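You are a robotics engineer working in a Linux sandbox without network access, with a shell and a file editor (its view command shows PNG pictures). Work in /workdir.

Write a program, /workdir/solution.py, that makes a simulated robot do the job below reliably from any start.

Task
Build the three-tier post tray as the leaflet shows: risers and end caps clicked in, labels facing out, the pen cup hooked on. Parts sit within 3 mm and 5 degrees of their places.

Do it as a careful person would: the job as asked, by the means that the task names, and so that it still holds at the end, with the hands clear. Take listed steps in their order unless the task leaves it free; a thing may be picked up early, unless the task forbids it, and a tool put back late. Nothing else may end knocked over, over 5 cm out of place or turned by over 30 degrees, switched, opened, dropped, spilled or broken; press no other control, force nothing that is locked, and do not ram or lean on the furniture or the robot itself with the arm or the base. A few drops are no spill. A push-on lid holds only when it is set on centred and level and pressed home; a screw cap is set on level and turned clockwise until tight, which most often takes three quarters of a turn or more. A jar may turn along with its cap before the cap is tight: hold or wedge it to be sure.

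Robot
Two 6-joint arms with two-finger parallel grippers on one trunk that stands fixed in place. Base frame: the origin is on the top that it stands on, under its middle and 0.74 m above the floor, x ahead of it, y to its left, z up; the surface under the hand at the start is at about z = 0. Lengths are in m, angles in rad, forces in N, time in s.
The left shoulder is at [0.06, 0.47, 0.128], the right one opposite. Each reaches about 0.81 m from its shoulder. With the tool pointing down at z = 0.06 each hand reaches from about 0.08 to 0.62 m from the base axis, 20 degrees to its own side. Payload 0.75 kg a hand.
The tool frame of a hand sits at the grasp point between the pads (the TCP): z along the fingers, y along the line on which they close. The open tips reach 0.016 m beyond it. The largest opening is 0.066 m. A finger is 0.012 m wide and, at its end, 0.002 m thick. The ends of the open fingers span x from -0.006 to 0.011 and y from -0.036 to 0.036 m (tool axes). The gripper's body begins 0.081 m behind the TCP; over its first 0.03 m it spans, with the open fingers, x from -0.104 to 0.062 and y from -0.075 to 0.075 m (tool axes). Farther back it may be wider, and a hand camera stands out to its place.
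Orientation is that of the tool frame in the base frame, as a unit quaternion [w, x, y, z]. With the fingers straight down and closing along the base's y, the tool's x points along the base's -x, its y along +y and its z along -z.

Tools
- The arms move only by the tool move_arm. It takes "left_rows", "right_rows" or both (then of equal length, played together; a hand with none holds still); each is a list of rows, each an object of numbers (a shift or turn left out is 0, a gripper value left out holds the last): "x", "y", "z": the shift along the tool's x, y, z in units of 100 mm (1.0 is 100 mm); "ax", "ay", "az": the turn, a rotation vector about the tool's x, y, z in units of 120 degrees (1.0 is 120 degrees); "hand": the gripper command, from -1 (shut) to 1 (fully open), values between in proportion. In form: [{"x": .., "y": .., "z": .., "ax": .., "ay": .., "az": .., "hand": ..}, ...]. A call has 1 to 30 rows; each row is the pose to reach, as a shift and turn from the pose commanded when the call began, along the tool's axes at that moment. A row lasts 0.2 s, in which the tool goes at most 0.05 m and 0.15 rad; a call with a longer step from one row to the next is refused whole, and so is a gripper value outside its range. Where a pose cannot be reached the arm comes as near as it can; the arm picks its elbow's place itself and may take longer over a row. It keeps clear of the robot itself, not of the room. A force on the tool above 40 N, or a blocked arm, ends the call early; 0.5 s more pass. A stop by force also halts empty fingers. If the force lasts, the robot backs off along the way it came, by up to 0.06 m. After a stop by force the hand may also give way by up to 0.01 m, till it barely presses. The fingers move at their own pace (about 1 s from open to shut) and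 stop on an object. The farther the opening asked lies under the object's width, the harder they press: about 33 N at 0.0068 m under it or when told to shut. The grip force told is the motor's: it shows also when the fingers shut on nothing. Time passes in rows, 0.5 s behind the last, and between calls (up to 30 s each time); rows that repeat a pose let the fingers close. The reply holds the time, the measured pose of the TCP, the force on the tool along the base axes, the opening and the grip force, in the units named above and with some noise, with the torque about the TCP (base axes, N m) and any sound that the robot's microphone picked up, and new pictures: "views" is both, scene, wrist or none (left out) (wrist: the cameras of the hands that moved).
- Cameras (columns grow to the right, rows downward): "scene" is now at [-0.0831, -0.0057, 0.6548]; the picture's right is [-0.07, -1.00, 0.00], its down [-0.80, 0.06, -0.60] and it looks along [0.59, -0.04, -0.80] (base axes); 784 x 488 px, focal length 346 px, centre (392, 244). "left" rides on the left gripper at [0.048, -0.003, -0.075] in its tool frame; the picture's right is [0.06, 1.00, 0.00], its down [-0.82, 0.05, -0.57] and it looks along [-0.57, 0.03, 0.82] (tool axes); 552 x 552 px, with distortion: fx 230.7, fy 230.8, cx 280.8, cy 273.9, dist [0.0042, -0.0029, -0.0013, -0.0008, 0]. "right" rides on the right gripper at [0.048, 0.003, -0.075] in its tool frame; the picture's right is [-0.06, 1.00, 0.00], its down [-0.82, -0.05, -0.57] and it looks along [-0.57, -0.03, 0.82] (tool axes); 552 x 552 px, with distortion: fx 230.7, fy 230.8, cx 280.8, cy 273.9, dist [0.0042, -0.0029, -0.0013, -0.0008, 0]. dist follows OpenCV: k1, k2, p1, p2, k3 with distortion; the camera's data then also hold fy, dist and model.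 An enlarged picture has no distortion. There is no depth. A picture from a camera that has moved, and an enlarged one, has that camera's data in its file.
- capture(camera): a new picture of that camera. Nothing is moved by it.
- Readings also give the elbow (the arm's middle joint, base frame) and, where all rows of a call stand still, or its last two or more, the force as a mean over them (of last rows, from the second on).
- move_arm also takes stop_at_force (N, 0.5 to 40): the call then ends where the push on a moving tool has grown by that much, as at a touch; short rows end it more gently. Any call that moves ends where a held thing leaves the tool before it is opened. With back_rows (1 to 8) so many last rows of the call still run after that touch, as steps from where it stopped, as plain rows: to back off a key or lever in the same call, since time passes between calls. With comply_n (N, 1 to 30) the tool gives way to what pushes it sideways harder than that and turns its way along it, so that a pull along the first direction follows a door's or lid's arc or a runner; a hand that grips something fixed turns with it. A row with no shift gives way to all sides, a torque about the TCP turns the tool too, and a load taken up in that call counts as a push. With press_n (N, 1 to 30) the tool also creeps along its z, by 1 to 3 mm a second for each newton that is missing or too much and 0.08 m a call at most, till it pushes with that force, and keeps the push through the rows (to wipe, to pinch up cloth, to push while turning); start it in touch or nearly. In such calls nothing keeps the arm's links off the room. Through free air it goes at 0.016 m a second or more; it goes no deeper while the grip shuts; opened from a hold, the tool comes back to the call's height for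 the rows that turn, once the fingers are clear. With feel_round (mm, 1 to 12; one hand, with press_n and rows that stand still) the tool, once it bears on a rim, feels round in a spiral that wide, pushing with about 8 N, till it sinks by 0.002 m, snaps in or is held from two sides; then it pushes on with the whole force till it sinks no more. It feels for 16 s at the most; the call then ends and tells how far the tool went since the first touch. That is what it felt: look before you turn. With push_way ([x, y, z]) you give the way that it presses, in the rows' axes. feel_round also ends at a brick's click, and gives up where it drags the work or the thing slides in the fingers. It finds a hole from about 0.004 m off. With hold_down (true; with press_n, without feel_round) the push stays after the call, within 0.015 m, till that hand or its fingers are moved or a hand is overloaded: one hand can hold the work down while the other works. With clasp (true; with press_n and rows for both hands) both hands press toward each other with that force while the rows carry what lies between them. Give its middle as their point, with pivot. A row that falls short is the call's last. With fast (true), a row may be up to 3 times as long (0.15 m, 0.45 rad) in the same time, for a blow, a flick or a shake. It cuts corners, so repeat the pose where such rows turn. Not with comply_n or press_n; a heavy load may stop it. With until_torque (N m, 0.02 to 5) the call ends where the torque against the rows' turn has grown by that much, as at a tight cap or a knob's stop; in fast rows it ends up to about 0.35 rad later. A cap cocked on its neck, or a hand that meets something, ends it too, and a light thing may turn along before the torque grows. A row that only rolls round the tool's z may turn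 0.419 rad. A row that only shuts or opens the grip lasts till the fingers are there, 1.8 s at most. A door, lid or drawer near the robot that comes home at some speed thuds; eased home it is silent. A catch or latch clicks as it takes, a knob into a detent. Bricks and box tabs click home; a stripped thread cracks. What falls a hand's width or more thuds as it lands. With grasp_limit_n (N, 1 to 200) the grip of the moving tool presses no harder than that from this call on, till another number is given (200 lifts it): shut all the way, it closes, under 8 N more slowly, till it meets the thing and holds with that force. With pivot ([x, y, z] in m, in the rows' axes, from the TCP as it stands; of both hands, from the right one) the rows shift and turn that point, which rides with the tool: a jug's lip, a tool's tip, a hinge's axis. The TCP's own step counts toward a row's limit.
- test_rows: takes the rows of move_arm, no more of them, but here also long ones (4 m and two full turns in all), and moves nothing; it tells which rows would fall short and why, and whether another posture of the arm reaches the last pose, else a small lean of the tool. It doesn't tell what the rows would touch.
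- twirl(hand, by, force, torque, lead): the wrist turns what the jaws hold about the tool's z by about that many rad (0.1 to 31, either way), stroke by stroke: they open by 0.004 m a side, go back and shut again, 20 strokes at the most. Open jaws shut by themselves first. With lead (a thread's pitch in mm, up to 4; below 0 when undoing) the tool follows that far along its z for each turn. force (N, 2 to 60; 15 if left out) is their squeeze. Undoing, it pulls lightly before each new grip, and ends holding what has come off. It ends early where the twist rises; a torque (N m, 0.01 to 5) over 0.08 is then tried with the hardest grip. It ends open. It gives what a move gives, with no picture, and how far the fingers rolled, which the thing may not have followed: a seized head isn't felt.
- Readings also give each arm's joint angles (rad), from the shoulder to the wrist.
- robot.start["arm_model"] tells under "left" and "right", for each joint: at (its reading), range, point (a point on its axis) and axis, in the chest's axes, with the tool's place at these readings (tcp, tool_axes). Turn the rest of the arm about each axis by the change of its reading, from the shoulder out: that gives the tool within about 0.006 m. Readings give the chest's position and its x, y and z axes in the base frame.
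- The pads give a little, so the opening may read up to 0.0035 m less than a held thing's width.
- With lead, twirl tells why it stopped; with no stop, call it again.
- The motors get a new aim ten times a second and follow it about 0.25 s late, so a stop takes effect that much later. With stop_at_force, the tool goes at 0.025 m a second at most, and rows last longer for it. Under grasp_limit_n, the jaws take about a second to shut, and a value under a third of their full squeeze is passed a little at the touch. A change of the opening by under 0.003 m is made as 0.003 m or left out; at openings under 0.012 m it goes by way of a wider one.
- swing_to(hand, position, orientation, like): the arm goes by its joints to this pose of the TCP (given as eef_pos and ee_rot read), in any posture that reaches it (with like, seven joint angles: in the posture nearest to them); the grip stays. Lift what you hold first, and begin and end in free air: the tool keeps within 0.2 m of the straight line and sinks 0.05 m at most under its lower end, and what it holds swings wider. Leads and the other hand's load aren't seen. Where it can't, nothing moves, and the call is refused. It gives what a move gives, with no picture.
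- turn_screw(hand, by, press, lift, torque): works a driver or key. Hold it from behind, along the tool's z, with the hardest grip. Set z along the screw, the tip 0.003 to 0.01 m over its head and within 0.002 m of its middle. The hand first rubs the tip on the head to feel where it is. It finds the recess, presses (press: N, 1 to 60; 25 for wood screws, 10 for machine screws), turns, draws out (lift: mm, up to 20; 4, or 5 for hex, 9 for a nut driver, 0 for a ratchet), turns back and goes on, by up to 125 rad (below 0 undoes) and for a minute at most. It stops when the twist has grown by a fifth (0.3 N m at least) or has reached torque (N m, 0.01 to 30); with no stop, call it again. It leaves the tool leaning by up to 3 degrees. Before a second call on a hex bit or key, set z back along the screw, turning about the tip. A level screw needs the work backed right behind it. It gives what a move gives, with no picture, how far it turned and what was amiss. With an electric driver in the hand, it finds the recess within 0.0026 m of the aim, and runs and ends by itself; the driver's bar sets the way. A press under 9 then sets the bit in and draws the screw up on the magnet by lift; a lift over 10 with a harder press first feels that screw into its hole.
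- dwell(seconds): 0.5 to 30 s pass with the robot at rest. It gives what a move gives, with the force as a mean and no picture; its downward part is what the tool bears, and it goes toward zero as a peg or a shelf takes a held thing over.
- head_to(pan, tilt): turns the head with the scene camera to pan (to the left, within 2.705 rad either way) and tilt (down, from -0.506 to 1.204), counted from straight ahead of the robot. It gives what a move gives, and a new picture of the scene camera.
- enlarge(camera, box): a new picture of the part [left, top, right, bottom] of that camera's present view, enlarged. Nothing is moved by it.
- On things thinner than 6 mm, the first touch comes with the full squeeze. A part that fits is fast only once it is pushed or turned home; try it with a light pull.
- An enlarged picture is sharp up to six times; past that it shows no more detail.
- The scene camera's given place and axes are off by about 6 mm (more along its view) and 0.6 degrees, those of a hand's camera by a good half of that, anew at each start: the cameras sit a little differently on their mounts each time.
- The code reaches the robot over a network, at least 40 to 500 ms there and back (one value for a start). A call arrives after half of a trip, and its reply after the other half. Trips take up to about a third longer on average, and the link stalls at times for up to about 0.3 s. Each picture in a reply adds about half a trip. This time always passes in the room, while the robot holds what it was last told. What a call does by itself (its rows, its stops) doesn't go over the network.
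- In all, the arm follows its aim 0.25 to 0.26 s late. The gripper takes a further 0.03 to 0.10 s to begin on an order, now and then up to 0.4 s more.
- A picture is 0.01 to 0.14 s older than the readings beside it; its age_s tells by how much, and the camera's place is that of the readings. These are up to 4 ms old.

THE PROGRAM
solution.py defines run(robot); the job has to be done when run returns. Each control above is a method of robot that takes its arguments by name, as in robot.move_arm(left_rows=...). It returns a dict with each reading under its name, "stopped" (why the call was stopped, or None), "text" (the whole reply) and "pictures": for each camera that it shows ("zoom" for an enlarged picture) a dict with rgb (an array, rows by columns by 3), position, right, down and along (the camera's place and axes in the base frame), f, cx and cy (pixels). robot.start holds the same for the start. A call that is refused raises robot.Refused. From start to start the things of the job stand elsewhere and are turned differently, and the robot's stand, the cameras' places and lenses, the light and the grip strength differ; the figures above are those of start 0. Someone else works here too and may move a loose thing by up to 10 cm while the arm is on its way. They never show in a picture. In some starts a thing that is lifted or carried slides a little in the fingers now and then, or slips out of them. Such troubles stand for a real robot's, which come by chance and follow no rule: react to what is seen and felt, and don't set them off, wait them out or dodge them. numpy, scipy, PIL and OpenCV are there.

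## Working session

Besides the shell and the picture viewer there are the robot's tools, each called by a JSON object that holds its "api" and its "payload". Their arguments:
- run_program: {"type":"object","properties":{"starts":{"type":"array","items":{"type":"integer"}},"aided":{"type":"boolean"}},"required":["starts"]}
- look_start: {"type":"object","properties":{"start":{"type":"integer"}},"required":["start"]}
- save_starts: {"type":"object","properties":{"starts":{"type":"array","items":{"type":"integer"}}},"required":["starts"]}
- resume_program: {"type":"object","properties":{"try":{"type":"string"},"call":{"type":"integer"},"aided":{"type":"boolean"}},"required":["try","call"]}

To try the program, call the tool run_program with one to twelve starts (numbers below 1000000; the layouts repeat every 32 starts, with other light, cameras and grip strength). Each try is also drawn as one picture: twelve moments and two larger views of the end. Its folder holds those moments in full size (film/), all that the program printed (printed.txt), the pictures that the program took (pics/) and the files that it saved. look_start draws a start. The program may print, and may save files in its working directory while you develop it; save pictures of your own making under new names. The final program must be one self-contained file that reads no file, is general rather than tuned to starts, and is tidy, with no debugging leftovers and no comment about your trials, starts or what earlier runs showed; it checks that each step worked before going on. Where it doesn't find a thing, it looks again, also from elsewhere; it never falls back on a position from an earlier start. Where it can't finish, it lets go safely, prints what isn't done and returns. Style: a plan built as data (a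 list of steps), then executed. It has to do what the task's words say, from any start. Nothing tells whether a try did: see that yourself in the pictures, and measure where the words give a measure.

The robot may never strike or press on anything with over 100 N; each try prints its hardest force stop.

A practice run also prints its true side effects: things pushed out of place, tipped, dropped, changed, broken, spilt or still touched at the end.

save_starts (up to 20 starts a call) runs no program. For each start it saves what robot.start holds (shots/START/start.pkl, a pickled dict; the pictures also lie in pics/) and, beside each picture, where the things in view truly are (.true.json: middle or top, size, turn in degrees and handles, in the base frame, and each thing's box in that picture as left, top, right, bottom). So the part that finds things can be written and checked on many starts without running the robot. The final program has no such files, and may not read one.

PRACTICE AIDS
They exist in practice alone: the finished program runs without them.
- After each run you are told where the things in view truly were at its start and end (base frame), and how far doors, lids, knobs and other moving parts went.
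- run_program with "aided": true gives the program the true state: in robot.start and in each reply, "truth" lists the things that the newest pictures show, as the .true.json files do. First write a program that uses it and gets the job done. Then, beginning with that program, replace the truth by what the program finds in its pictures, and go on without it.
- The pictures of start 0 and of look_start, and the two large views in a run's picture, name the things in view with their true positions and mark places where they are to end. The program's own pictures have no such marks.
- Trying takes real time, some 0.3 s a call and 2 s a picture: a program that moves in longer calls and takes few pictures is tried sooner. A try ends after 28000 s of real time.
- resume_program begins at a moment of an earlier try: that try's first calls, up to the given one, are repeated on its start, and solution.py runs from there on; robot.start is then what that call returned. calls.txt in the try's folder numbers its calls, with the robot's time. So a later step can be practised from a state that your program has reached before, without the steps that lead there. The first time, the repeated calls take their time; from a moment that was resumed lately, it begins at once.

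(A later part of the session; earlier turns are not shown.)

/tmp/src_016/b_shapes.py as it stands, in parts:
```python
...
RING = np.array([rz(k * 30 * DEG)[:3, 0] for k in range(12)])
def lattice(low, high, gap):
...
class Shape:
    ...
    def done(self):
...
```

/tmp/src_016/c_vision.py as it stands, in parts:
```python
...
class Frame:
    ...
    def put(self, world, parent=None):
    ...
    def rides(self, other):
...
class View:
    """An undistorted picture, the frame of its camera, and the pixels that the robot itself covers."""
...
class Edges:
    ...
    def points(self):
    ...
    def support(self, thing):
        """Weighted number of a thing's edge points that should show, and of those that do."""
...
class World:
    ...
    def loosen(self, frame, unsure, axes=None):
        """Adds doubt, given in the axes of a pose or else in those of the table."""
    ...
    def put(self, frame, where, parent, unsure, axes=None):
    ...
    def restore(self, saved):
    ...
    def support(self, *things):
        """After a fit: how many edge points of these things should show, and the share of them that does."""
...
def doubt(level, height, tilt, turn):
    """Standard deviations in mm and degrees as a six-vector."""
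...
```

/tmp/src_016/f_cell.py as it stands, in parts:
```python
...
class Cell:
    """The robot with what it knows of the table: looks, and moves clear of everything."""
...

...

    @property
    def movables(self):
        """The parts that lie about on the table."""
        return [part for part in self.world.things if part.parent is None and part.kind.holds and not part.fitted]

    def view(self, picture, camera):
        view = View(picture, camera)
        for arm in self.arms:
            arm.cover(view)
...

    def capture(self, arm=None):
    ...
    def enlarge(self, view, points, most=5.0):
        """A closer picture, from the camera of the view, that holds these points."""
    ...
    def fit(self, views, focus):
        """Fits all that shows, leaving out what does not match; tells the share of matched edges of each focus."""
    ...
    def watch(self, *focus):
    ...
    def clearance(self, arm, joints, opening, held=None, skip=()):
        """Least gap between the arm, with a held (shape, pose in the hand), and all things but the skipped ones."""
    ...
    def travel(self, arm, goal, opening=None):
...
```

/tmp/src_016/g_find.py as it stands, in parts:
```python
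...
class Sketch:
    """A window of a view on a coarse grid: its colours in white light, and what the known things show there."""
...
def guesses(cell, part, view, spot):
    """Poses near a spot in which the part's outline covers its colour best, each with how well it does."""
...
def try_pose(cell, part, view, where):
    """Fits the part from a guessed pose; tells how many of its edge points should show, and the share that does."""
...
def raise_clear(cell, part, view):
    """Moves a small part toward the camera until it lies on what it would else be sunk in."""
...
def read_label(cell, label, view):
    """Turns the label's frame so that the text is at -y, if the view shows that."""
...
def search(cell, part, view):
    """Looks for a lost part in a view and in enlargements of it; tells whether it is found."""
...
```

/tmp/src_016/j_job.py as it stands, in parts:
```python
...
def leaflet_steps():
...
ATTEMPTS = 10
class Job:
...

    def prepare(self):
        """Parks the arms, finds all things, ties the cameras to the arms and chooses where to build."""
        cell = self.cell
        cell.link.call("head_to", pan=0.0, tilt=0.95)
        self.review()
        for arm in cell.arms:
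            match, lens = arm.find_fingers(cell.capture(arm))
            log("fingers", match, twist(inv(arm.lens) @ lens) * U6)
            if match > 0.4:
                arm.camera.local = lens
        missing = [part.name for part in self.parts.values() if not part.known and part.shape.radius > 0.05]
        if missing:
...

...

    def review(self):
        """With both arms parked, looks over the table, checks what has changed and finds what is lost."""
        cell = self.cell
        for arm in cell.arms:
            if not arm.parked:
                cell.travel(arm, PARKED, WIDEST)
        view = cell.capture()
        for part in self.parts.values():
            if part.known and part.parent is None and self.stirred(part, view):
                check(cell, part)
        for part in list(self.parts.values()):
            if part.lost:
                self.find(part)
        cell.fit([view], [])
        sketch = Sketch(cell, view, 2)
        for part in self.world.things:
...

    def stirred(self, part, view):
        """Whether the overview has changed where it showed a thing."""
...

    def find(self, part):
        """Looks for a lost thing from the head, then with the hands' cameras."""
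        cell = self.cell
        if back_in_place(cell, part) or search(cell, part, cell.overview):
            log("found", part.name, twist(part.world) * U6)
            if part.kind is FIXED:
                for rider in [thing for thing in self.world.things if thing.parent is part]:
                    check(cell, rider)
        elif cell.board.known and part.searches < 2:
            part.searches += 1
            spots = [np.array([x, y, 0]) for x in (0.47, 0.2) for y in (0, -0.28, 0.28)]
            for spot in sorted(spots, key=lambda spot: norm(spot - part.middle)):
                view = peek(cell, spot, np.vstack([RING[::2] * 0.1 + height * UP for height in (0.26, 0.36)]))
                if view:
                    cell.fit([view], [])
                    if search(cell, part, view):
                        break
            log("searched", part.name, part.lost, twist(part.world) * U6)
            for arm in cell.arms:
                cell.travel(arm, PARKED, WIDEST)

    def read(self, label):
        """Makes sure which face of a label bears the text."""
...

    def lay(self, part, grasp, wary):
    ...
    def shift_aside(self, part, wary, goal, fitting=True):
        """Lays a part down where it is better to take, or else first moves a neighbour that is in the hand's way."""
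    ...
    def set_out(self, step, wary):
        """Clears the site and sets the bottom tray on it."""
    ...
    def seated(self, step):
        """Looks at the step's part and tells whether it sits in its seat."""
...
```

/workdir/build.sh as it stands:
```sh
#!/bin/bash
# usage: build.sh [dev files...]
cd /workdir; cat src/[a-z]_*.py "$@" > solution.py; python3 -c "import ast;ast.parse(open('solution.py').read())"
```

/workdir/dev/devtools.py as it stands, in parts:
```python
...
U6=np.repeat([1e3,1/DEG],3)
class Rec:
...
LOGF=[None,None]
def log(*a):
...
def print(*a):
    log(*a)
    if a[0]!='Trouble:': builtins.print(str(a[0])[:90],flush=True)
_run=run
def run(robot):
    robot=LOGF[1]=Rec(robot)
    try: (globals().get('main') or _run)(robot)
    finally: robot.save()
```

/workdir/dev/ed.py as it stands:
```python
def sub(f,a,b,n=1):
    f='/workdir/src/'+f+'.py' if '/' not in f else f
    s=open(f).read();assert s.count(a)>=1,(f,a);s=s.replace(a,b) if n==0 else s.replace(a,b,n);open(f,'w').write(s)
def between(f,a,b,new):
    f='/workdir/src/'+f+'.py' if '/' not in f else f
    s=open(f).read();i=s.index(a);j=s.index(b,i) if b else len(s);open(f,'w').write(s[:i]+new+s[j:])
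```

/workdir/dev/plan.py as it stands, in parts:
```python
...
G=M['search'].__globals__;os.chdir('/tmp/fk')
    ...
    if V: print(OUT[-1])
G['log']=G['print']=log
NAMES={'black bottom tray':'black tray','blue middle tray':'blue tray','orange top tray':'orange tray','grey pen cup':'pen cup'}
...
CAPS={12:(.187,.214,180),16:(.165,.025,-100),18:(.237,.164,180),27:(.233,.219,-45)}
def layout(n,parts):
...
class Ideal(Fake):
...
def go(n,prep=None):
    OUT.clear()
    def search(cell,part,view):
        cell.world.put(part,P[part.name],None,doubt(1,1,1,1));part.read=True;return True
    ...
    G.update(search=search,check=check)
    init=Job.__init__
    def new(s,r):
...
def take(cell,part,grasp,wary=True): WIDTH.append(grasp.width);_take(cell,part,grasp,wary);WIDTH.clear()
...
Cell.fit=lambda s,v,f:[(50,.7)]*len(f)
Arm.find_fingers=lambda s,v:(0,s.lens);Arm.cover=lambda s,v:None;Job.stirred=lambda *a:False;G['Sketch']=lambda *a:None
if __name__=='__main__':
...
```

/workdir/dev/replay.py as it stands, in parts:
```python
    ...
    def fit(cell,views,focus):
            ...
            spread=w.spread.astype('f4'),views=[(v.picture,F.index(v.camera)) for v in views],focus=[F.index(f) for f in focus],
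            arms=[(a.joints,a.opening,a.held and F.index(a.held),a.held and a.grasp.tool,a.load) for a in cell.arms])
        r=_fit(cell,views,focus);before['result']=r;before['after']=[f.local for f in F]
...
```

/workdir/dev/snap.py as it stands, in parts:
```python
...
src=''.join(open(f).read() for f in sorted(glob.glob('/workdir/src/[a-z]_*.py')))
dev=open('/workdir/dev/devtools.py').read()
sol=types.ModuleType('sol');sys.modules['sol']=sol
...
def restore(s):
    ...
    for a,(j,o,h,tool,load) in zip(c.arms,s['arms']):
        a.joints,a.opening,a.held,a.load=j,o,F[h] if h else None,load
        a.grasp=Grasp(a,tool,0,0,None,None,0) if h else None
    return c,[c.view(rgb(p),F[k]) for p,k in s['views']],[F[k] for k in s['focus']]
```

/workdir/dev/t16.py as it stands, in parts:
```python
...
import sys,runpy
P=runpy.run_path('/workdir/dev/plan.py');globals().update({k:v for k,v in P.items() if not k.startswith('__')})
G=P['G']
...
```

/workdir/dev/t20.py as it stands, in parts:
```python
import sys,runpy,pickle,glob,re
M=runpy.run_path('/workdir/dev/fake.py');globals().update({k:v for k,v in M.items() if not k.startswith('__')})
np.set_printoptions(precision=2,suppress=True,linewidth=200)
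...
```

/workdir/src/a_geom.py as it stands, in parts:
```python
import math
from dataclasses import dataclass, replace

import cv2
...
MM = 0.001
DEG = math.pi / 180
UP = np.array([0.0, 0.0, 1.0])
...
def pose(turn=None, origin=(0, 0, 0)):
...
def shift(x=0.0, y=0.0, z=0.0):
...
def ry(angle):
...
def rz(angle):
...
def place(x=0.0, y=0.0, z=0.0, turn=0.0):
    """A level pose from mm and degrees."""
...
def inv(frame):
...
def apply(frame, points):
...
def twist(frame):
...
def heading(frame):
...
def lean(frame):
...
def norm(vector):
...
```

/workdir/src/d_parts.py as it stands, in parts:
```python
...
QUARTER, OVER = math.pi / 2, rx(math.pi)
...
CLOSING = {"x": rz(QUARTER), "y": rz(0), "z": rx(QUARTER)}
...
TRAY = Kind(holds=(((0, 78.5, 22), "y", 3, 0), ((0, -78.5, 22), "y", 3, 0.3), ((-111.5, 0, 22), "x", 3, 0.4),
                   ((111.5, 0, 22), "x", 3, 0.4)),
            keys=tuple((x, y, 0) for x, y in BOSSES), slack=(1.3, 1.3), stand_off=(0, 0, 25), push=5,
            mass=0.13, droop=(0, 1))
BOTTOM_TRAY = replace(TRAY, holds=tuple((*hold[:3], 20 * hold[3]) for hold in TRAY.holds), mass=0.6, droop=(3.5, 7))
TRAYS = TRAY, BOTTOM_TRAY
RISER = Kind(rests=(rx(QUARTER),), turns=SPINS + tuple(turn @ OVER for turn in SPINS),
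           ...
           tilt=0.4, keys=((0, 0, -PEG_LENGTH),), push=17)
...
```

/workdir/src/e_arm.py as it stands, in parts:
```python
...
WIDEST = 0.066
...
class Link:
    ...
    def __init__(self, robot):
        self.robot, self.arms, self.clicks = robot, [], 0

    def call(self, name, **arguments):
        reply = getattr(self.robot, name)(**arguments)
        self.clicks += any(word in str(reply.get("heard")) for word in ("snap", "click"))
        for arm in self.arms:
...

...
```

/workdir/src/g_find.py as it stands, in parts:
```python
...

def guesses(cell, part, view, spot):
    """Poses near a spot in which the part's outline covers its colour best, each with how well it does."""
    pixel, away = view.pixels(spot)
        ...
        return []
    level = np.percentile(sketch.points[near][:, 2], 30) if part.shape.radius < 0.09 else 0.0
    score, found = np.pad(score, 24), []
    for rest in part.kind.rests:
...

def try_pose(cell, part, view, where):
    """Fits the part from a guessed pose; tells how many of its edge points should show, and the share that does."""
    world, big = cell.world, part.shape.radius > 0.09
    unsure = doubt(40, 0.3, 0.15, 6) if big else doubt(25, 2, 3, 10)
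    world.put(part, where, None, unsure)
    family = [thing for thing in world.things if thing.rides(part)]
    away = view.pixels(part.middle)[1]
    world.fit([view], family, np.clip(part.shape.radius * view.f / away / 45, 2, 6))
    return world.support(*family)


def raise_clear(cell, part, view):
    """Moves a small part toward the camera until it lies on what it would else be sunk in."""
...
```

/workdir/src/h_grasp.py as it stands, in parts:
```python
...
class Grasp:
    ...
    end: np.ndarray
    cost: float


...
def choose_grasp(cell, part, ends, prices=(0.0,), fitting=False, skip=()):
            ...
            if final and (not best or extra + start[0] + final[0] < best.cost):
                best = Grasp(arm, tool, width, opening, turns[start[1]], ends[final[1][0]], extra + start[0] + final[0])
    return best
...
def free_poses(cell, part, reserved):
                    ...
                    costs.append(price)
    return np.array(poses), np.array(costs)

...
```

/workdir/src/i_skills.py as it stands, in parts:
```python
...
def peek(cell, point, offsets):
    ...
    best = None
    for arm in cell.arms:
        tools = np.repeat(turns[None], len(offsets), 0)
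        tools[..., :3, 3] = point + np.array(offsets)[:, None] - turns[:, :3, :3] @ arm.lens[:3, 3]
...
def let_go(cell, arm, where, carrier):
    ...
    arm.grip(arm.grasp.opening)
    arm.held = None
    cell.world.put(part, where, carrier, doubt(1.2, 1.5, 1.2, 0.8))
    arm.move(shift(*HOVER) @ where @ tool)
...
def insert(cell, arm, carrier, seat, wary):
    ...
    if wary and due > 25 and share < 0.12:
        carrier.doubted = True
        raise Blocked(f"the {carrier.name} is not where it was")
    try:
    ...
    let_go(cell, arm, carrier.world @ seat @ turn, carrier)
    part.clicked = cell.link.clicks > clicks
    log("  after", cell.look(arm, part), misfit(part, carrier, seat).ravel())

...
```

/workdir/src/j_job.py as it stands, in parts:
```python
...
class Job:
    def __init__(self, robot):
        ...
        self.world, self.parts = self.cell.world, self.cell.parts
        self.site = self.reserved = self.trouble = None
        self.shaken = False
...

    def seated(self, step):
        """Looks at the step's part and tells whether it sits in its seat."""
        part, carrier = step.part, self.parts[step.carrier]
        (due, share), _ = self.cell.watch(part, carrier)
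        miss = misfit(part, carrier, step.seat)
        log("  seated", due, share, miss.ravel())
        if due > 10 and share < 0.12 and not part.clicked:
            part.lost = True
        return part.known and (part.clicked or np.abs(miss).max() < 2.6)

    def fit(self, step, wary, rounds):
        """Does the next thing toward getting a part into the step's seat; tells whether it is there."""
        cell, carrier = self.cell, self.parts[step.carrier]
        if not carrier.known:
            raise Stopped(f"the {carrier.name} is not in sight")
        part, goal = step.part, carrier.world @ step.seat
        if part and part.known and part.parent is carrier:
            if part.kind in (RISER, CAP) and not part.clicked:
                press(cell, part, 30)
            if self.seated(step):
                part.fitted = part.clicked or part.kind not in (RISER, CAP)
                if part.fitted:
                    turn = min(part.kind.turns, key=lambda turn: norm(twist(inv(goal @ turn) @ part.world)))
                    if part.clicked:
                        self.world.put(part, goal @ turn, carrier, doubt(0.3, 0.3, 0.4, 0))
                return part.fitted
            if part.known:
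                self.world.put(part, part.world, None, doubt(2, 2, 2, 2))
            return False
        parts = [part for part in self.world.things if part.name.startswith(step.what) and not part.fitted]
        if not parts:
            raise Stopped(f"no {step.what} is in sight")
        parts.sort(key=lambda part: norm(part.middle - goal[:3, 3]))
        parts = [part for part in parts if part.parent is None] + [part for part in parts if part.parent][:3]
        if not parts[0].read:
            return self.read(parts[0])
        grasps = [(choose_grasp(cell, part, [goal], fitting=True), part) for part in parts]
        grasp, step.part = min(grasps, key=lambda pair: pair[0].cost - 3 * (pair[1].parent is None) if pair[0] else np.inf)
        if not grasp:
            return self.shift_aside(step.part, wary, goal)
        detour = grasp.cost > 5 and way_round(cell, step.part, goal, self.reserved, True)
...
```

```bash
cd /workdir; cat > /tmp/e3.py <<'E'
import sys;sys.path.insert(0,'/workdir/dev')
from ed import *
sub('i_skills','''        carrier.doubted = True
        raise Blocked(''','''        carrier.bottom.doubted = True
        raise Stopped(''')
sub('i_skills','''    part.clicked = cell.link.clicks > clicks
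    log("  after"''','''    part.clicked, part.doubted = cell.link.clicks > clicks, False
    log("  after"''')
sub('i_skills','''    for arm in cell.arms:
        tools = np.repeat(''','''    for arm in (arm for arm in cell.arms if not arm.held):
        tools = np.repeat(''')
open('/workdir/src/i_skills.py','a').write('''

def put_back(cell, arm):
    """Takes the hand back to where it gripped its part, and lets go there."""
    part = arm.held
    cell.travel(arm, arm.reach(shift(*HOVER * (1 + arm.load)) @ arm.taken))
    settle(arm, shift(z=0.018) @ arm.taken, tries=3)
    arm.move(arm.taken, learn=0, gap=0.004)
    part.local = inv(arm.hand.world) @ part.origin[0]
    let_go(cell, arm, *part.origin)
''')
sub('d_parts','''    @property
    def middle(self):''','''    @property
    def bottom(self):
        """The part under this one that stands on the table."""
        return self.parent.bottom if isinstance(self.parent, Part) else self

    @property
    def middle(self):''')
sub('f_cell','''    def view(self, picture''','''    @property
    def holder(self):
        return next((arm for arm in self.arms if arm.held), None)

    def family(self, part):
        return [thing for thing in self.world.things if thing.rides(part)]

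    def view(self, picture''')
open('/workdir/src/f_cell.py','a').write('''
    def park(self):
        for arm in self.arms:
            if not arm.parked:
                self.travel(arm, PARKED, None if arm.held else WIDEST)

    def calibrate(self, arm):
        """Finds where a hand's camera sits on the hand, by the open fingers as seen against several backgrounds."""
        views = [View(self.link.robot.start["pictures"][arm.side], arm.camera)] * (arm.opening > WIDEST - 0.001)
        for posture in (PARKED, PARKED - np.sign(arm.mount[1, 3]) * np.array([0.5, 0, 0, 0, 0, 0])):
            self.travel(arm, posture, WIDEST)
            views.append(self.capture(arm))
        match, lens = arm.find_fingers(views)
        log("fingers", match, twist(inv(arm.lens) @ lens) * U6)
        if match > 0.4:
            arm.camera.local = lens
''')
between('g_find','def try_pose(','def raise_clear','''def try_pose(cell, part, view, where):
    """Fits the part from a guessed pose; tells how many of its edge points should show, and the share that does."""
    world, big = cell.world, part.shape.radius > 0.09
    world.put(part, where, None, doubt(40, 0.3, 0.15, 6) if big else doubt(25, 2, 3, 10))
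    away = view.pixels(part.middle)[1]
    world.fit([view], cell.family(part), np.clip(part.shape.radius * view.f / away / 45, 2, 6))
    return world.support(*cell.family(part))


''')
between('g_find','def search(',None,'''def search(cell, part, view, least):
    """Looks for a lost part in a view and in enlargements of it; tells whether it is found with more than the least
    share of its edges matched. A stack is looked for by its top tray."""
    world, best = cell.world, None
    top = max((each for each in cell.parts.values() if each is part or each.kind in TRAYS and each.rides(part)),
              key=lambda each: each.world[2, 3])
    for spot in spots(cell, top, view):
        close = cell.enlarge(view, spot + lattice(*np.outer((-1, 1), (1, 1, 0.3)) * part.shape.radius, 9), 6)
        poses = guesses(cell, top, close, spot, top.world[2, 3] * (top is not part))
        saved, below = world.saved(), inv(top.world) @ part.world
        for cover, where in poses:
            if cover > max(0.2, 0.7 * poses[0][0]):
                due, share = try_pose(cell, part, close, where @ below)
                merit = cover + share * (1 + 0.15 * math.log(max(due, 1) / 50))
                log('   guess',part.name,twist(where)[:3]*1e3,round(heading(where)/DEG),round(lean(where)/DEG),'cover %.2f due %d share %.2f merit %.2f'%(cover,due,share,merit))
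                if share > least and due > 10 and (not best or merit > best[0]):
                    best = merit, world.saved(), close
                world.restore(saved)
        if best and best[0] > 1.25:
            break
    if not best or best[0] < 0.7:
        return False
    world.restore(best[1])
    cell.fit([best[2]], [part])
    raise_clear(cell, part, best[2])
    part.fitted, part.read = part.fitted and part.kind is BOTTOM_TRAY, part.kind is not LABEL
    if not part.read:
        read_label(cell, part, best[2])
    return True


def confirm(cell, part, view):
    """Fits a thing near where it is thought to be; tells how many edge points should show, and the share that does."""
    world, family = cell.world, cell.family(part)
    close = cell.enlarge(view, np.vstack([apply(thing.world, thing.shape.corners) for thing in family]))
    saved, best = world.saved(), None
    for unsure in [np.zeros(6)] if part.parent else [doubt(1, 0, 0, 0.5), doubt(10, 0, 0, 6)]:
        world.restore(saved)
        world.loosen(part, unsure)
        dues, shares = np.transpose(cell.fit([close], family))
        share = dues @ shares / max(dues.sum(), 1e-9)
        log("confirm", part.name, dues.sum(), share)
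        if not best or share > best[1] + 0.08:
            best = dues.sum(), share, world.saved()
        if share > 0.5:
            break
    world.restore(best[2])
    return best[:2]


def locate(cell, part, view):
    """Makes sure, in a view, that a thing is where it was or else finds it; tells whether the view settled that."""
    due, share = confirm(cell, part, view) if part.known else (0, 0)
    if due > 10 and share > (0.25 if part.parent else 0.5):
        return True
    before, part.lost = cell.world.saved(), True
    if search(cell, part, view, max(0.25, share + 0.05 if due > 10 else 0)):
        return True
    cell.world.restore(before)
    part.lost = part.lost or due > 10 and share < 0.2
    return due > 10 and share > 0.33
''')
sub('g_find','''def guesses(cell, part, view, spot):
    """Poses near a spot in which''','''def guesses(cell, part, view, spot, level):
    """Poses near a spot, on or over a level, in which''')
sub('g_find','''    level = np.percentile(sketch.points[near][:, 2], 30) if part.shape.radius < 0.09 else 0.0
''','''    if part.shape.radius < 0.09:
        level = np.percentile(sketch.points[near][:, 2], 30)
''')
between('j_job','    def prepare(','        missing =','''    def prepare(self):
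        """Parks the arms, finds all things, ties the cameras to the arms and chooses where to build."""
        cell = self.cell
        cell.link.call("head_to", pan=0.0, tilt=0.95)
        self.review()
        for arm in cell.arms:
            cell.calibrate(arm)
''')
between('j_job','    def review(','    def stirred','''    def review(self):
        """With both arms parked, looks over the table, checks what has changed or is in doubt and finds what is lost."""
        cell = self.cell
        cell.park()
        view = cell.capture()
        parts = [part for part in self.parts.values() if not isinstance(part.bottom.parent, Frame)]
        for part in parts:
            if part.lost or part.known and (part.doubted or not (part.parent and part.fitted) and self.stirred(part, view)):
                self.find(part)
        cell.fit([view], [])
        sketch = Sketch(cell, view, 2)
        for part in parts:
            part.backdrop = sketch if part.known else part.backdrop

''')
between('j_job','    def find(','    def read(','''    def find(self, part):
        """Looks for a thing from the head; then, if it is lost or in doubt, with the hands' cameras."""
        cell = self.cell
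        if part.lost and part.origin:
            self.world.put(part, *part.origin, doubt(1.5, 1, 2, 2))
        settled, part.origin = locate(cell, part, cell.overview), None
        if not settled and (part.lost or part.doubted) and cell.board.known and part.searches < 3:
            part.searches += 1
            spots = [np.array([x, y, 0]) for x in (0.47, 0.2) for y in (0, -0.28, 0.28)]
            for spot in [part.middle] * part.known + sorted(spots, key=lambda spot: norm(spot - part.middle)):
                view = peek(cell, spot, np.vstack([RING[::2] * 0.1 + height * UP for height in (0.26, 0.36)]))
                if view:
                    cell.fit([view], [])
                    if locate(cell, part, view) or part.known:
                        break
            cell.park()
        part.doubted = False
        log("found", part.name, settled, part.lost, twist(part.world) * U6)

''')
E
python3 /tmp/e3.py; sed -n '/def loose/,$p' src/j_job.py | head -5
```

```text
    def loose(self):
        return [part for part in self.cell.movables if part.kind is not TRAY]

    def choose_site(self):
        tray, loose = self.parts["black tray"], self.loose()
```

```bash
cd /workdir; cat > /tmp/e4.py <<'E'
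import sys;sys.path.insert(0,'/workdir/dev')
from ed import *
between('g_find','def locate(',None,'''def locate(cell, part, view):
    """Makes sure that a thing is where it was, or else finds it; None if the view does not tell."""
    due, share = confirm(cell, part, view) if part.known else (np.inf, 0)
    if due > 10 and share > (0.25 if part.parent else 0.5):
        return True
    before, part.lost = cell.world.saved(), True
    if search(cell, part, view, max(0.25, share + 0.05 if due > 10 else 0)):
        return True
    cell.world.restore(before)
    return None if due <= 10 or 0.2 < share < 0.33 else bool(share > 0.2)
''')
sub('f_cell','self.travel(arm, PARKED, None if arm.held else WIDEST)','self.travel(arm, PARKED)')
sub('f_cell','["pictures"][arm.side], arm.camera)] * (arm.opening > WIDEST - 0.001)','["pictures"][arm.side], arm.camera)]')
sub('e_arm','self.robot, self.arms, self.clicks = robot, [], 0','self.robot, self.arms, self.clicks, self.moves = robot, [], 0, 0')
sub('e_arm','''        self.clicks += any''','''        self.moves += name == "move_arm"
        self.clicks += any''')
sub('a_geom','import math\n','import math\nfrom contextlib import suppress\n')
sub('i_skills','''    arm.held = None
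''','''    arm.held = part.origin = None
''')
sub('h_grasp','''    cost: float
''','''    fitting: bool
    cost: float
''')
sub('h_grasp','''ends[final[1][0]], extra + start[0] + final[0])''','''ends[final[1][0]], fitting,
                             extra + start[0] + final[0])''')
sub('j_job','part.kind is not TRAY]','part.kind not in TRAYS]')
sub('j_job','self.site = self.reserved = self.trouble = None','self.site = self.reserved = self.trouble = self.reviewed = None')
between('j_job','    def review(','    def stirred','''    def review(self):
        """With both arms parked, looks over the table, checks what has changed or is in doubt and finds what is lost."""
        cell, parts = self.cell, [part for part in self.parts.values() if not part.bottom.parent]
        if self.reviewed == cell.link.moves and not any(part.lost or part.doubted for part in parts):
            return
        cell.park()
        view = cell.capture()
        for part in parts:
            if part.lost or part.known and (part.doubted or not (part.parent and part.fitted) and self.stirred(part, view)):
                self.find(part)
        cell.fit([view], [])
        sketch, self.reviewed = Sketch(cell, view, 2), cell.link.moves
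        for part in parts:
            part.backdrop = sketch if part.known else part.backdrop

''')
between('j_job','    def find(','    def read(','''    def find(self, part):
        """Looks for a thing from the head; then, if it is missing or in doubt, with the hands' cameras."""
        cell = self.cell
        if part.origin:
            self.world.put(part, *part.origin, doubt(1.5, 1, 2, 2))
        there = locate(cell, part, cell.overview)
        if not there and (there is False or part.doubted) and cell.board.known and part.searches < 3:
            part.searches += 1
            spots = [np.array([x, y, 0]) for x in (0.47, 0.2) for y in (0, -0.28, 0.28)]
            for spot in [part.middle] * part.known + sorted(spots, key=lambda spot: norm(spot - part.middle)):
                view = peek(cell, spot, np.vstack([RING[::2] * 0.1 + height * UP for height in (0.26, 0.36)]))
                if view:
                    cell.fit([view], [])
                    verdict = locate(cell, part, view)
                    there = there if verdict is None else verdict
                    if there is not False:
                        break
            cell.park()
        part.lost, part.doubted, part.origin = there is False, False, None
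        log("found", part.name, there, twist(part.world) * U6)

''')
between('j_job','    def seated(',None,'''    def seated(self, step):
        """Looks at the step's part and tells whether it sits in its seat."""
        part, carrier = step.part, self.parts[step.carrier]
        (due, share), _ = self.cell.watch(part, carrier)
        if due > 10 and share < 0.12 and not part.clicked:
            part.doubted = True
            self.find(part)
        miss = misfit(part, carrier, step.seat)
        log("  seated", due, share, miss.ravel())
        return part.known and (part.clicked or max(np.abs(miss[:, :2]).max(), miss[:, 2].max()) < 2.6)

    def finish(self, step):
        """Presses home a part that has been let go in its seat and has yet to click, and checks that it sits."""
        part, carrier = step.part, self.parts[step.carrier]
        if part.kind in (RISER, CAP) and not part.clicked and part.presses < 3:
            part.presses += 1
            return press(self.cell, part, 24 + 6 * min(part.presses, 2))
        part.fitted = self.seated(step)
        if part.clicked:
            goals = carrier.world @ step.seat @ np.array(part.kind.turns)
            self.world.put(part, min(goals, key=lambda goal: norm(twist(inv(goal) @ part.world))), carrier,
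                           doubt(0.3, 0.3, 0.4, 0))
        elif part.known:
            self.world.put(part, part.world, carrier if part.fitted else None, doubt(1, 1, 0.5, 0.5))
        return part.fitted

    def fit(self, step, wary):
        """Does the next thing toward getting a part into the step's seat; tells whether it is there."""
        cell, carrier = self.cell, self.parts[step.carrier]
        if not carrier.known:
            raise Stopped(f"the {carrier.name} is not in sight")
        if step.part and step.part.known and step.part.parent is carrier:
            return self.finish(step)
        goal = carrier.world @ step.seat
        parts = [part for part in self.world.things if part.name.startswith(step.what) and not part.fitted]
        if not parts:
            raise Stopped(f"no {step.what} is in sight")
        parts.sort(key=lambda part: norm(part.middle - goal[:3, 3]))
        parts = [part for part in parts if part.parent is None] + [part for part in parts if part.parent][:3]
        if not parts[0].read:
            return self.read(parts[0])
        grasps = [(choose_grasp(cell, part, [goal], fitting=True), part) for part in parts]
        grasp, step.part = min(grasps, key=lambda pair: pair[0].cost - 3 * (pair[1].parent is None) if pair[0] else np.inf)
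        if not grasp:
            return self.shift_aside(step.part, wary, goal)
        detour = grasp.cost > 5 and way_round(cell, step.part, goal, self.reserved, True)
        if detour and detour.cost + 1 + step.part.moves < grasp.cost:
            return self.lay(step.part, detour, wary)
        log("== fit", step.part.name, grasp.arm.side, twist(grasp.tool) * U6, grasp.opening, grasp.cost)
        take(cell, step.part, grasp, wary)
        insert(cell, grasp.arm, carrier, step.seat, wary)

    def recover(self):
        """After a mishap: notes where it was, frees the hands of what they no longer hold and draws them up."""
        for arm in self.cell.arms:
            if arm.held and not arm.holding:
                log("dropped", arm.held.name, arm.opening)
                self.world.put(arm.held, arm.held.world, None, np.zeros(6))
                arm.held.lost, arm.held = True, None
            if not arm.parked:
                arm.shunned.append(arm.joints)
                arm.trim, arm.anchored = np.clip(arm.trim, -0.015, 0.015), False
                if not arm.held:
                    arm.grip(min(arm.opening + 0.01, WIDEST))
                with suppress(Stopped):
                    arm.move(shift(z=0.025) @ arm.hand.world, learn=0)

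    def put_away(self, arm, troubles):
        """Lays down what a hand holds, wherever there is room, or else puts it back."""
        part = arm.held
        poses, prices = free_poses(self.cell, part, self.reserved)
        if not arm.grasp.fitting:
            poses, prices = np.vstack([poses, [arm.grasp.end]]), np.append(prices, -2)
        tools = poses[:, None] @ np.array(part.kind.turns) @ inv(part.local)
        found = first_free(self.cell, arm, tools, ease(arm, tools, part.kind.tilt) + prices[:, None], [arm.grasp.opening],
                           [part], need=-0.003)
        if found and troubles % 3 < 2 and not isinstance(self.trouble, Misheld):
            return set_down(self.cell, arm, poses[found[1][0]])
        return put_back(self.cell, arm)

    def advance(self, step, troubles):
        """One move toward a step; tells whether the step is done."""
        arm, wary = self.cell.holder, troubles < 2
        if not arm:
            self.review()
            return self.fit(step, wary) if step.carrier else self.set_out(step, wary)
        if arm.held is not step.part or not arm.grasp.fitting or troubles % 3 == 0 or isinstance(self.trouble, Blocked):
            return self.put_away(arm, troubles)
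        if self.parts[step.carrier].bottom.doubted:
            self.review()
        return insert(self.cell, arm, self.parts[step.carrier], step.seat, wary)

    def clear_hands(self, troubles):
        if self.cell.holder:
            return self.put_away(self.cell.holder, troubles)
        self.cell.park()
        return True

    def persist(self, action):
        """Repeats an action until it reports success, recovering from mishaps; tells whether it did."""
        troubles, self.trouble = 0, None
        for arm in self.cell.arms:
            arm.shunned = []
        for _ in range(3 * ATTEMPTS):
            try:
                if self.shaken:
                    self.shaken = False
                    self.recover()
                if action(troubles):
                    return True
            except (Stopped, self.cell.link.robot.Refused, ValueError, cv2.error) as trouble:
                print("Trouble:", trouble)
                troubles, self.trouble, self.shaken = troubles + 1, trouble, True
                if troubles == ATTEMPTS:
                    break
        return False


def run(robot):
    steps, job = leaflet_steps(), Job(robot)
    last_look = [step for step in steps if step.what.endswith(("label", "divider", "cup"))]
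    if job.persist(lambda _: job.prepare()):
        for step in steps + last_look:
            step.done = job.persist(lambda troubles: job.advance(step, troubles))
            log("#### step", step.what, step.done)
            if not step.done and step.what.endswith(("tray", "riser")):
                break
    job.persist(job.clear_hands)
    undone = [step.what + (f" on the {step.carrier}" if step.carrier else "") for step in steps
              if not step.done or step.part.kind in (RISER, CAP) and not step.part.clicked]
    print("Not done: " + "; ".join(undone) if undone else "The post tray is built.")
''')
sub('h_grasp','return np.array(poses), np.array(costs)','return np.reshape(poses, (-1, 4, 4)), np.array(costs)')
sub('/workdir/dev/devtools.py','''    log(*a)
    if a[0]!='Trouble:':''','''    log(*a)
    if a[0]=='Trouble:' and not isinstance(a[1],Stopped):
        import traceback;log('EXC',traceback.format_exc());builtins.print('EXC',repr(a[1])[:100])
    if a[0]!='Trouble:':''')
sub('/workdir/dev/devtools.py','''    robot=LOGF[1]=Rec(robot)
''','''    pickle.dump({k:v for k,v in robot.start.items()},open('start.pkl','wb'))
    robot=LOGF[1]=Rec(robot)
''')
P='/workdir/dev/plan.py'
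between(P,"    def search(cell,part,view):","    init=Job","""    def locate(cell,part,view):
        if part.lost or part.name=='end cap 4' and n in CAPS and part.parent is cell.parts['rack']:
            cell.world.put(part,P[part.name],None,doubt(1,1,1,1));part.read=True
        return True
    G.update(locate=locate)
""")
sub(P,"Job.stirred=lambda *a:False","Job.stirred=lambda s,p,v:p.name=='end cap 4'")
sub(P,"G['log']=G['print']=log","""def pr(*a):
    log(*a)
    if a[0]=='Trouble:' and not isinstance(a[1],Stopped): raise
G['log']=log;G['print']=pr""")
sub('/workdir/dev/replay.py',',a.load) for',',0) for')
sub('/workdir/dev/snap.py','a.joints,a.opening,a.held,a.load=j,o,F[h] if h else None,load','a.joints,a.opening,a.held=j,o,F[h] if h else None')
sub('/workdir/dev/snap.py','None,None,0)','None,None,0,0)')
E
python3 /tmp/e4.py; ./build.sh dev/devtools.py; (OMP_NUM_THREADS=1 python3 dev/plan.py 0 3 12 14 > /tmp/p1.txt 2>&1 & OMP_NUM_THREADS=1 python3 dev/plan.py 6 9 13 1 > /tmp/p2.txt 2>&1; wait); cat /tmp/p1.txt /tmp/p2.txt
```

```text
0 89s <site [0.0 -20.0 25.0] 2.2249 0.03> LAY-blaL1.8 greR1.0 blutL0.9 yelR1.8 oratR1.5 redR1.2 divR1.3 divR1.4 penR3.4 endL2.0 endL1.6 endL1.4 endL1.8 <The post tray is built.>
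3 124s <site [-5.0 -30.0 10.0] 1.3566 0.0268> LAY-blaL1.8 LAY-greR5.0 greR1.1 blutL1.0 yelR1.0 oratR1.4 <Trouble: no hand gets at the red label>*10 divR1.2*2 penR2.1 endL2.2 endL1.7 endL1.4 endL1.8 <Trouble: no hand gets at the red label>*10 <Not done: red label on the orange tray>
12 138s <site [0.0 0.0 0.0] 0.0937 0.057> LAY-blaL1.1 greR1.1 blutL0.9 risL4.7 risL6.1 <Trouble: no hand gets at the yellow label>*10 oratR1.5 redR1.6 divR1.6 divR1.5 penL2.7 endL2.1 endL1.8 endL2.7 LAY-endL7.4 endL3.8 <Trouble: no hand gets at the yellow label>*10 <Not done: yellow label on the blue tray>
14 93s <site [-5.0 -30.0 10.0] 1.3566 0.0268> LAY-blaL1.7 greR1.0 blutL1.0 <Trouble: no hand gets at the yellow label>*10 oratR1.4 redR1.2 divR1.2*2 penR4.1 endL2.2 endL1.7 endL1.4 endL1.8 <Trouble: no hand gets at the yellow label>*10 <Not done: yellow label on the blue tray>
6 111s <site [0.0 5.0 0.0] 0.1202 0.0537> LAY-blaL1.2 greR1.0 blutL1.1 <Trouble: no hand gets at the yellow label>*10 oratR1.6 redR1.3 divR1.6 divR1.4 penR1.8 endL2.0 endL1.7 endL1.4 endL1.5 <Trouble: no hand gets at the yellow label>*10 <Not done: yellow label on the blue tray>
9 145s <site [0.0 5.0 0.0] 1.1202 0.0537> LAY-redR3.2 LAY-blaL1.3 <Trouble: no hand gets at the green label>*10 blutL0.9 yelR1.0 oratR2.1 redR1.3 divR1.6 divR1.4 LAY-penL4.4 penL2.3 endL2.0 endL1.7 endL1.4 endL1.5 <Trouble: no hand gets at the green label>*10 <Not done: green label on the black tray>
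13 104s <site [0.0 15.0 0.0] 0.3095 0.0417> LAY-blaL1.2 LAY-greR4.5 greR1.0 blutL0.9 risL4.0 risL5.5 yelR2.1 oratR1.7 redR1.4 divR1.8 divR1.6 LAY-penR3.9 penR1.9 endL2.0 endL1.7 endL2.7 endL4.9 <The post tray is built.>
1 78s <site [10.0 25.0 5.0] 1.7147 0.0391> LAY-penL4.3 LAY-blaL1.1 greR1.1 blutL0.9 yelR1.5 oratR2.5 redR2.1 divR1.8*2 penL2.0 endL2.0 endL1.6 endL1.5 endL1.6 <The post tray is built.>
```

```bash
cd /workdir; cat > /tmp/q1.py <<'E'
import json,numpy as np
for n in range(32):
    P={}
    for cam in('scene','left','right'):
        j=json.load(open(f'/workdir/shots/{n}/pics/000_{cam}.true.json'));j=j['things'] if isinstance(j,dict) else j
        for t in j: P[t['name']]=t
    out=[]
    for k,t in P.items():
        c=np.array(t['centre'])
        for s in(-1,1):
            d=c[:2]-(0.06,s*0.47);r=np.linalg.norm(d)
            if r<0.2 and ('label' in k or 'cup' in k):
                out.append('%s r=%.0f az=%.0f yaw=%.0f rel=%.0f (%.0f,%.0f,%.0f)'%(k[:6],r*1e3,np.degrees(np.arctan2(d[1],d[0])),t['yaw'],(t['yaw']-np.degrees(np.arctan2(d[1],d[0]))+90)%180-90,*(c*1e3)))
    print(n,' | '.join(out))
E
python3 /tmp/q1.py; cat runs/016_start4/printed.txt | head -60; sed -n '/^def main/,$p' runs/016_start4/solution.py | head -60
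```

```text
0 
1 
2 green  r=174 az=64 yaw=8 rel=-56 (136,-314,14)
3 green  r=146 az=41 yaw=140 rel=-81 (170,-374,14) | red la r=128 az=-18 yaw=40 rel=58 (182,-510,14)
4 red la r=192 az=45 yaw=69 rel=24 (195,-334,14)
5 green  r=153 az=48 yaw=-16 rel=-64 (162,-356,14)
6 yellow r=144 az=30 yaw=160 rel=-50 (184,-397,14)
7 green  r=192 az=24 yaw=-14 rel=-38 (236,-393,14)
8 green  r=134 az=-18 yaw=72 rel=-90 (187,-512,14)
9 green  r=140 az=47 yaw=-167 rel=-34 (156,-368,14)
10 
11 yellow r=183 az=43 yaw=111 rel=68 (194,-346,14)
12 yellow r=123 az=77 yaw=-157 rel=-54 (87,-350,14)
13 green  r=150 az=36 yaw=34 rel=-2 (181,-381,14) | yellow r=175 az=80 yaw=155 rel=75 (89,-297,14)
14 yellow r=156 az=42 yaw=36 rel=-6 (176,-366,4)
15 green  r=170 az=44 yaw=149 rel=-75 (182,-351,14)
16 yellow r=141 az=14 yaw=-94 rel=72 (197,-435,14)
17 
18 
19 yellow r=162 az=6 yaw=4 rel=-2 (221,-453,4)
20 green  r=174 az=41 yaw=118 rel=77 (190,-355,14) | yellow r=163 az=14 yaw=-179 rel=-13 (218,-430,14)
21 
22 yellow r=143 az=34 yaw=118 rel=84 (178,-390,14)
23 green  r=152 az=22 yaw=85 rel=63 (201,-413,14)
24 
25 green  r=173 az=40 yaw=-64 rel=76 (193,-359,14) | red la r=194 az=1 yaw=-144 rel=35 (254,-468,19)
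26 red la r=167 az=59 yaw=150 rel=-89 (145,-326,14)
27 yellow r=184 az=25 yaw=9 rel=-16 (227,-392,14) | red la r=184 az=52 yaw=-13 rel=-65 (174,-326,14)
28 green  r=161 az=42 yaw=151 rel=-71 (180,-362,14)
29 green  r=184 az=-18 yaw=92 rel=-70 (235,-526,14)
30 green  r=154 az=60 yaw=106 rel=46 (138,-337,14)
31 yellow r=184 az=53 yaw=-125 rel=2 (172,-324,14)
def main(robot):
    cell=Cell(robot);arm=cell.arms[1];rng=np.random.default_rng(0);out=[]
    for a in cell.arms: cell.travel(a,PARKED,WIDEST)
    arm.anchor()
    for n in range(420):
        q=np.array([rng.uniform(-.5,1.6),rng.uniform(-.6,.5),0,rng.uniform(-1.0,1.0),rng.uniform(.4,2.0),rng.uniform(-2.8,2.8)])
        e0=2.5-.5*max(q[4]-.6,0)-.15
        qs=[q+[0,0,e,0,0,0] for e in np.linspace(e0,min(e0+.62,3.08),26)]
        way=list(np.linspace(arm.aim,qs[0],5)[1:])+qs
        start=inv(arm.nominal(arm.aim));rows=[]
        for aim in way:
            step=twist(start@arm.nominal(aim))/np.repeat([0.1,120*DEG],3)
            rows.append(dict(zip(("x","y","z","ax","ay","az"),step.tolist())))
        try: r=robot.test_rows(right_rows=rows)
        except robot.Refused as e: log('refused',e);continue
        out.append((way,r['text']))
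        if n<4: log({k:v for k,v in r.items()})
    pickle.dump(out,open('tests.pkl','wb'))
```

```bash
cd /workdir; cat > dev/t23.py <<'E'
"""which start poses are free on labels near the base"""
import sys,runpy
P=runpy.run_path('/workdir/dev/plan.py');globals().update({k:v for k,v in P.items() if not k.startswith('__')})
G=P['G']
for n,name in ((3,'red'),(6,'yellow'),(9,'green'),(12,'yellow'),(14,'yellow'),(8,'green'),(16,'yellow'),(22,'yellow'),(19,'yellow'),(5,'green'),(23,'green'),(30,'green')):
    cell=Cell(Ideal(n));L=layout(n,cell.parts)
    for k,T in L.items(): cell.world.put(cell.parts[k],T,None,np.zeros(6))
    arm=cell.arms[1];cell.arms[0].joints=PARKED;part=cell.parts[name+' label']
    lying=lean(part.world)>1
    res={}
    for axis,width,z in ((('z',28,14),('x',54,14)) if lying else (('y',8,21),('x',54,14))):
      for off in ((0,) if axis=='x' else (-19,0,19)):
        for skew in (0,-20,20,-40,40):
            best=(-1,)
            for flip in(0,180):
                for tilt in np.arange(-10,11)*.1:
                    for back in ((14.5,) if lying else (0,8,16) if axis=='y' else (4,13,21)):
                        T=part.world@place(off,0,z)@CLOSING[axis]@rz(flip*DEG)@ry(math.pi-tilt+(0 if not lying else 0))
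                        if lying and axis=='x': T=T@ry(QUARTER*np.sign(T[2,0])*-1) if abs(T[2,2])<.7 else T
                        T=T@shift(z=-back*MM);T=pose(rz(skew*DEG)[:3,:3]@T[:3,:3],T[:3,3])
                        if T[2,2]>-.42: continue
                        qs=[arm.solve(shift(z=h)@T) for h in(0,.035)]
                        if np.isnan(qs).any(): continue
                        g=min(arm.leeway(q) for q in qs)
                        if g>best[0]: best=(g,round(math.atan2(-T[2,0],-T[2,2]),1),back,round(cell.clearance(arm,qs[0],WIDEST if skew or axis=='x' else (width+20)*MM)*1e3),round(float(strain(qs[0])),1))
            if best[0]>0: res[axis,off,skew]=(round(best[0]*1e3),)+best[1:]
    builtins.print(n,name,'lying'*lying)
    for k,v in res.items(): builtins.print('    ',k,v)
E
OMP_NUM_THREADS=1 python3 dev/t23.py 2>&1 | sed 's/np.float64//g'
```

```text
3 red 
     ('y', 19, -40) (10, -1.0, 16, -16, 0.1)
     ('x', 0, 20) (5, -1.0, 21, -20, 0.1)
     ('x', 0, 40) (3, -1.0, 21, -20, 0.1)
6 yellow 
     ('y', -19, 0) (11, 0.6, 16, 10, 67.4)
     ('y', -19, -20) (7, -1.0, 16, -16, 0.1)
     ('y', -19, 20) (19, -1.0, 16, -16, 0.1)
     ('y', -19, 40) (31, -1.0, 16, -16, 0.1)
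     ('y', 0, 20) (3, -1.0, 16, -16, 0.1)
     ('y', 0, 40) (15, -1.0, 16, -16, 0.1)
     ('x', 0, 0) (5, -1.0, 21, -20, 0.1)
     ('x', 0, -20) (15, -1.0, 21, -20, 0.1)
     ('x', 0, -40) (21, -1.0, 21, -20, 0.1)
9 green 
     ('y', -19, 0) (18, -1.0, 16, -18, 0.1)
     ('y', -19, -20) (10, -1.0, 16, -16, 0.1)
     ('y', -19, 20) (29, -1.0, 16, -20, 0.1)
     ('y', -19, -40) (5, -1.0, 16, -16, 0.2)
     ('y', -19, 40) (26, -1.0, 16, -20, 0.1)
     ('y', 0, 0) (0, -1.0, 16, -20, 0.1)
     ('y', 0, 20) (11, -1.0, 16, -20, 0.1)
     ('y', 0, 40) (12, -1.0, 16, -20, 0.1)
     ('x', 0, -40) (10, -1.0, 21, -20, 0.1)
12 yellow 
     ('y', -19, 40) (8, -1.0, 16, -20, 0.1)
14 yellow lying
     ('z', -19, 0) (12, -1.0, 14.5, -33, 0.1)
     ('z', -19, -20) (0, -1.0, 14.5, -33, 0.1)
     ('z', -19, 20) (7, -1.0, 14.5, -33, 0.1)
     ('z', 0, 0) (30, -1.0, 14.5, -33, 0.1)
     ('z', 0, -20) (19, -1.0, 14.5, -33, 0.1)
     ('z', 0, 20) (25, -1.0, 14.5, -33, 0.1)
     ('z', 0, -40) (11, -1.0, 14.5, -33, 0.1)
     ('z', 0, 40) (15, -1.0, 14.5, -33, 0.1)
     ('z', 19, 0) (49, -1.0, 14.5, -33, 0.1)
     ('z', 19, -20) (38, -1.0, 14.5, -33, 0.1)
     ('z', 19, 20) (43, -1.0, 14.5, -33, 0.1)
     ('z', 19, -40) (30, -1.0, 14.5, -33, 0.1)
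     ('z', 19, 40) (33, -1.0, 14.5, -33, 0.1)
     ('x', 0, -40) (4, -0.5, 14.5, 1, 0.2)
8 green 
     ('x', 0, 0) (17, -1.0, 21, -20, 0.1)
     ('x', 0, -20) (6, -1.0, 21, -20, 0.1)
     ('x', 0, 20) (5, -1.0, 21, -20, 0.1)
16 yellow 
     ('y', -19, -40) (9, -0.5, 16, 0, 0.2)
     ('x', 0, 0) (15, -1.0, 21, -20, 0.1)
     ('x', 0, -20) (5, -1.0, 21, -20, 0.1)
     ('x', 0, 20) (22, -1.0, 21, -20, 0.1)
     ('x', 0, 40) (10, -1.0, 21, -20, 0.1)
22 yellow 
     ('x', 0, 0) (23, -1.0, 21, -20, 0.1)
     ('x', 0, -20) (11, -1.0, 21, -20, 0.1)
     ('x', 0, 20) (18, -1.0, 21, -20, 0.1)
     ('x', 0, -40) (3, -1.0, 21, -20, 0.1)
     ('x', 0, 40) (7, -1.0, 21, -20, 0.1)
19 yellow lying
     ('x', 0, -40) (8, -0.6, 14.5, -14, 0.2)
     ('x', 0, 40) (6, -0.6, 14.5, -1, 0.2)
5 green 
     ('y', -19, 40) (2, -0.5, 16, 2, 0.2)
     ('y', 0, 20) (4, -1.0, 16, -18, 0.1)
     ('y', 0, 40) (14, -0.5, 16, 6, 0.1)
     ('y', 19, 0) (11, 0.8, 16, -14, 48.8)
     ('y', 19, 20) (17, -1.0, 16, -16, 0.1)
     ('y', 19, 40) (27, -1.0, 16, -18, 0.1)
     ('x', 0, 0) (21, -1.0, 21, -20, 0.1)
     ('x', 0, -20) (33, -1.0, 21, -20, 0.1)
     ('x', 0, 20) (13, -1.0, 21, -20, 0.1)
     ('x', 0, -40) (25, -1.0, 21, -20, 0.1)
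     ('x', 0, 40) (9, -1.0, 21, -20, 0.2)
23 green 
     ('y', -19, -40) (2, -0.5, 16, -1, 0.2)
     ('y', 0, -20) (4, -1.0, 16, -20, 0.1)
     ('y', 0, -40) (14, -0.5, 16, -1, 0.1)
     ('y', 19, 0) (11, 0.8, 16, -2, 1387.2)
     ('y', 19, -20) (17, -1.0, 16, -20, 0.1)
     ('y', 19, -40) (27, -1.0, 16, -20, 0.1)
     ('x', 0, 0) (20, -1.0, 21, -20, 0.1)
     ('x', 0, -20) (11, -1.0, 21, -20, 0.1)
     ('x', 0, 20) (31, -1.0, 21, -20, 0.1)
     ('x', 0, -40) (8, -1.0, 21, -20, 0.2)
     ('x', 0, 40) (25, -1.0, 21, -20, 0.1)
30 green 
     ('y', -19, -20) (1, -1.0, 16, -16, 0.1)
     ('y', -19, -40) (12, -1.0, 16, -16, 0.1)
     ('y', 0, 0) (8, 0.6, 16, 8, 20.0)
     ('y', 0, -20) (16, -1.0, 16, -16, 0.1)
     ('y', 0, 20) (4, -1.0, 16, -16, 0.2)
     ('y', 0, -40) (28, -1.0, 16, -16, 0.1)
     ('y', 19, 0) (23, -1.0, 16, -16, 0.1)
     ('y', 19, -20) (33, -1.0, 16, -16, 0.1)
     ('y', 19, 20) (19, 0.9, 16, 17, 572.7)
     ('y', 19, -40) (43, -0.7, 16, 12, 0.1)
     ('x', 0, 0) (12, -1.0, 21, -20, 0.1)
     ('x', 0, -20) (8, -1.0, 21, -20, 0.1)
     ('x', 0, 20) (22, -1.0, 21, -20, 0.1)
     ('x', 0, 40) (33, -1.0, 21, -20, 0.1)
```

```bash
cd /workdir; python3 - <<'E'
import pickle,collections
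T=pickle.load(open('runs/016_start4/tests.pkl','rb'))
for w,t in T[:3]: print(t[:700],'\n')
E
cat > dev/x8.py <<'E'

def main(robot):
    cell=Cell(robot);arm=cell.arms[1];out=[]
    for a in cell.arms: cell.travel(a,PARKED,WIDEST)
    for opening in (0.066,0.02):
        arm.grip(opening);arm.grip(opening);arm.anchor()
        for z in ((0.021,0.037) if opening<.05 else (0.037,)):
          for yaw in range(0,360,15):
            for slant in (-0.6,-0.3,0,0.3,0.6):
                rs=np.linspace(0.185,0.110,26)
                Ts=np.array([shift(*arm.mount[:2,3])@rz(0.7)@shift(r,0,z)@rz(yaw*DEG)@ry(math.pi-slant) for r in rs])
                qs=solve(inv(arm.mount)@Ts@inv(TOOL))
                ok=((qs>LOWEST-.1)&(qs<HIGHEST+np.array([0,0,.3,0.05,0.05,.1]))).all(1)
                if not ok[0]: continue
                n=len(ok) if ok.all() else ok.argmin()
                way=list(np.linspace(arm.aim,qs[0],5)[1:])+list(qs[:n])
                start=inv(arm.nominal(arm.aim));rows=[]
                for aim in way:
                    step=twist(start@arm.nominal(aim))/np.repeat([0.1,120*DEG],3)
                    rows.append(dict(zip(("x","y","z","ax","ay","az"),step.tolist())))
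                try: r=robot.test_rows(right_rows=rows)
                except robot.Refused as e: log('refused',e);continue
                out.append((opening,z,yaw,slant,way,r['text']))
    pickle.dump(out,open('tests.pkl','wb'))
E
./build.sh dev/devtools.py dev/x8.py
```

```text
right hand would fall short: row 26, 27, 28, 29, 30 (row 26: the arm would meet the robot's body; short by 0.005 m and 0.017 rad; no clear posture reaches the last pose from here; it does with the tool turned by [-0.314, 0.384, -0.157] rad about the base axes) 

right hand would fall short: row 29, 30 (row 29: the arm would meet the robot's body; short by 0.012 m and 0.035 rad; no clear posture reaches the last pose from here; it does with the tool turned by [-0.401, 0.0, 0.332] rad about the base axes) 

right hand would fall short: row 26, 27, 28, 29, 30 (row 26: the arm would meet the robot's body; short by 0.008 m and 0.017 rad; no clear posture reaches the last pose from here; it does with the tool turned by [-0.401, 0.279, 0.209] rad about the base axes) 
```

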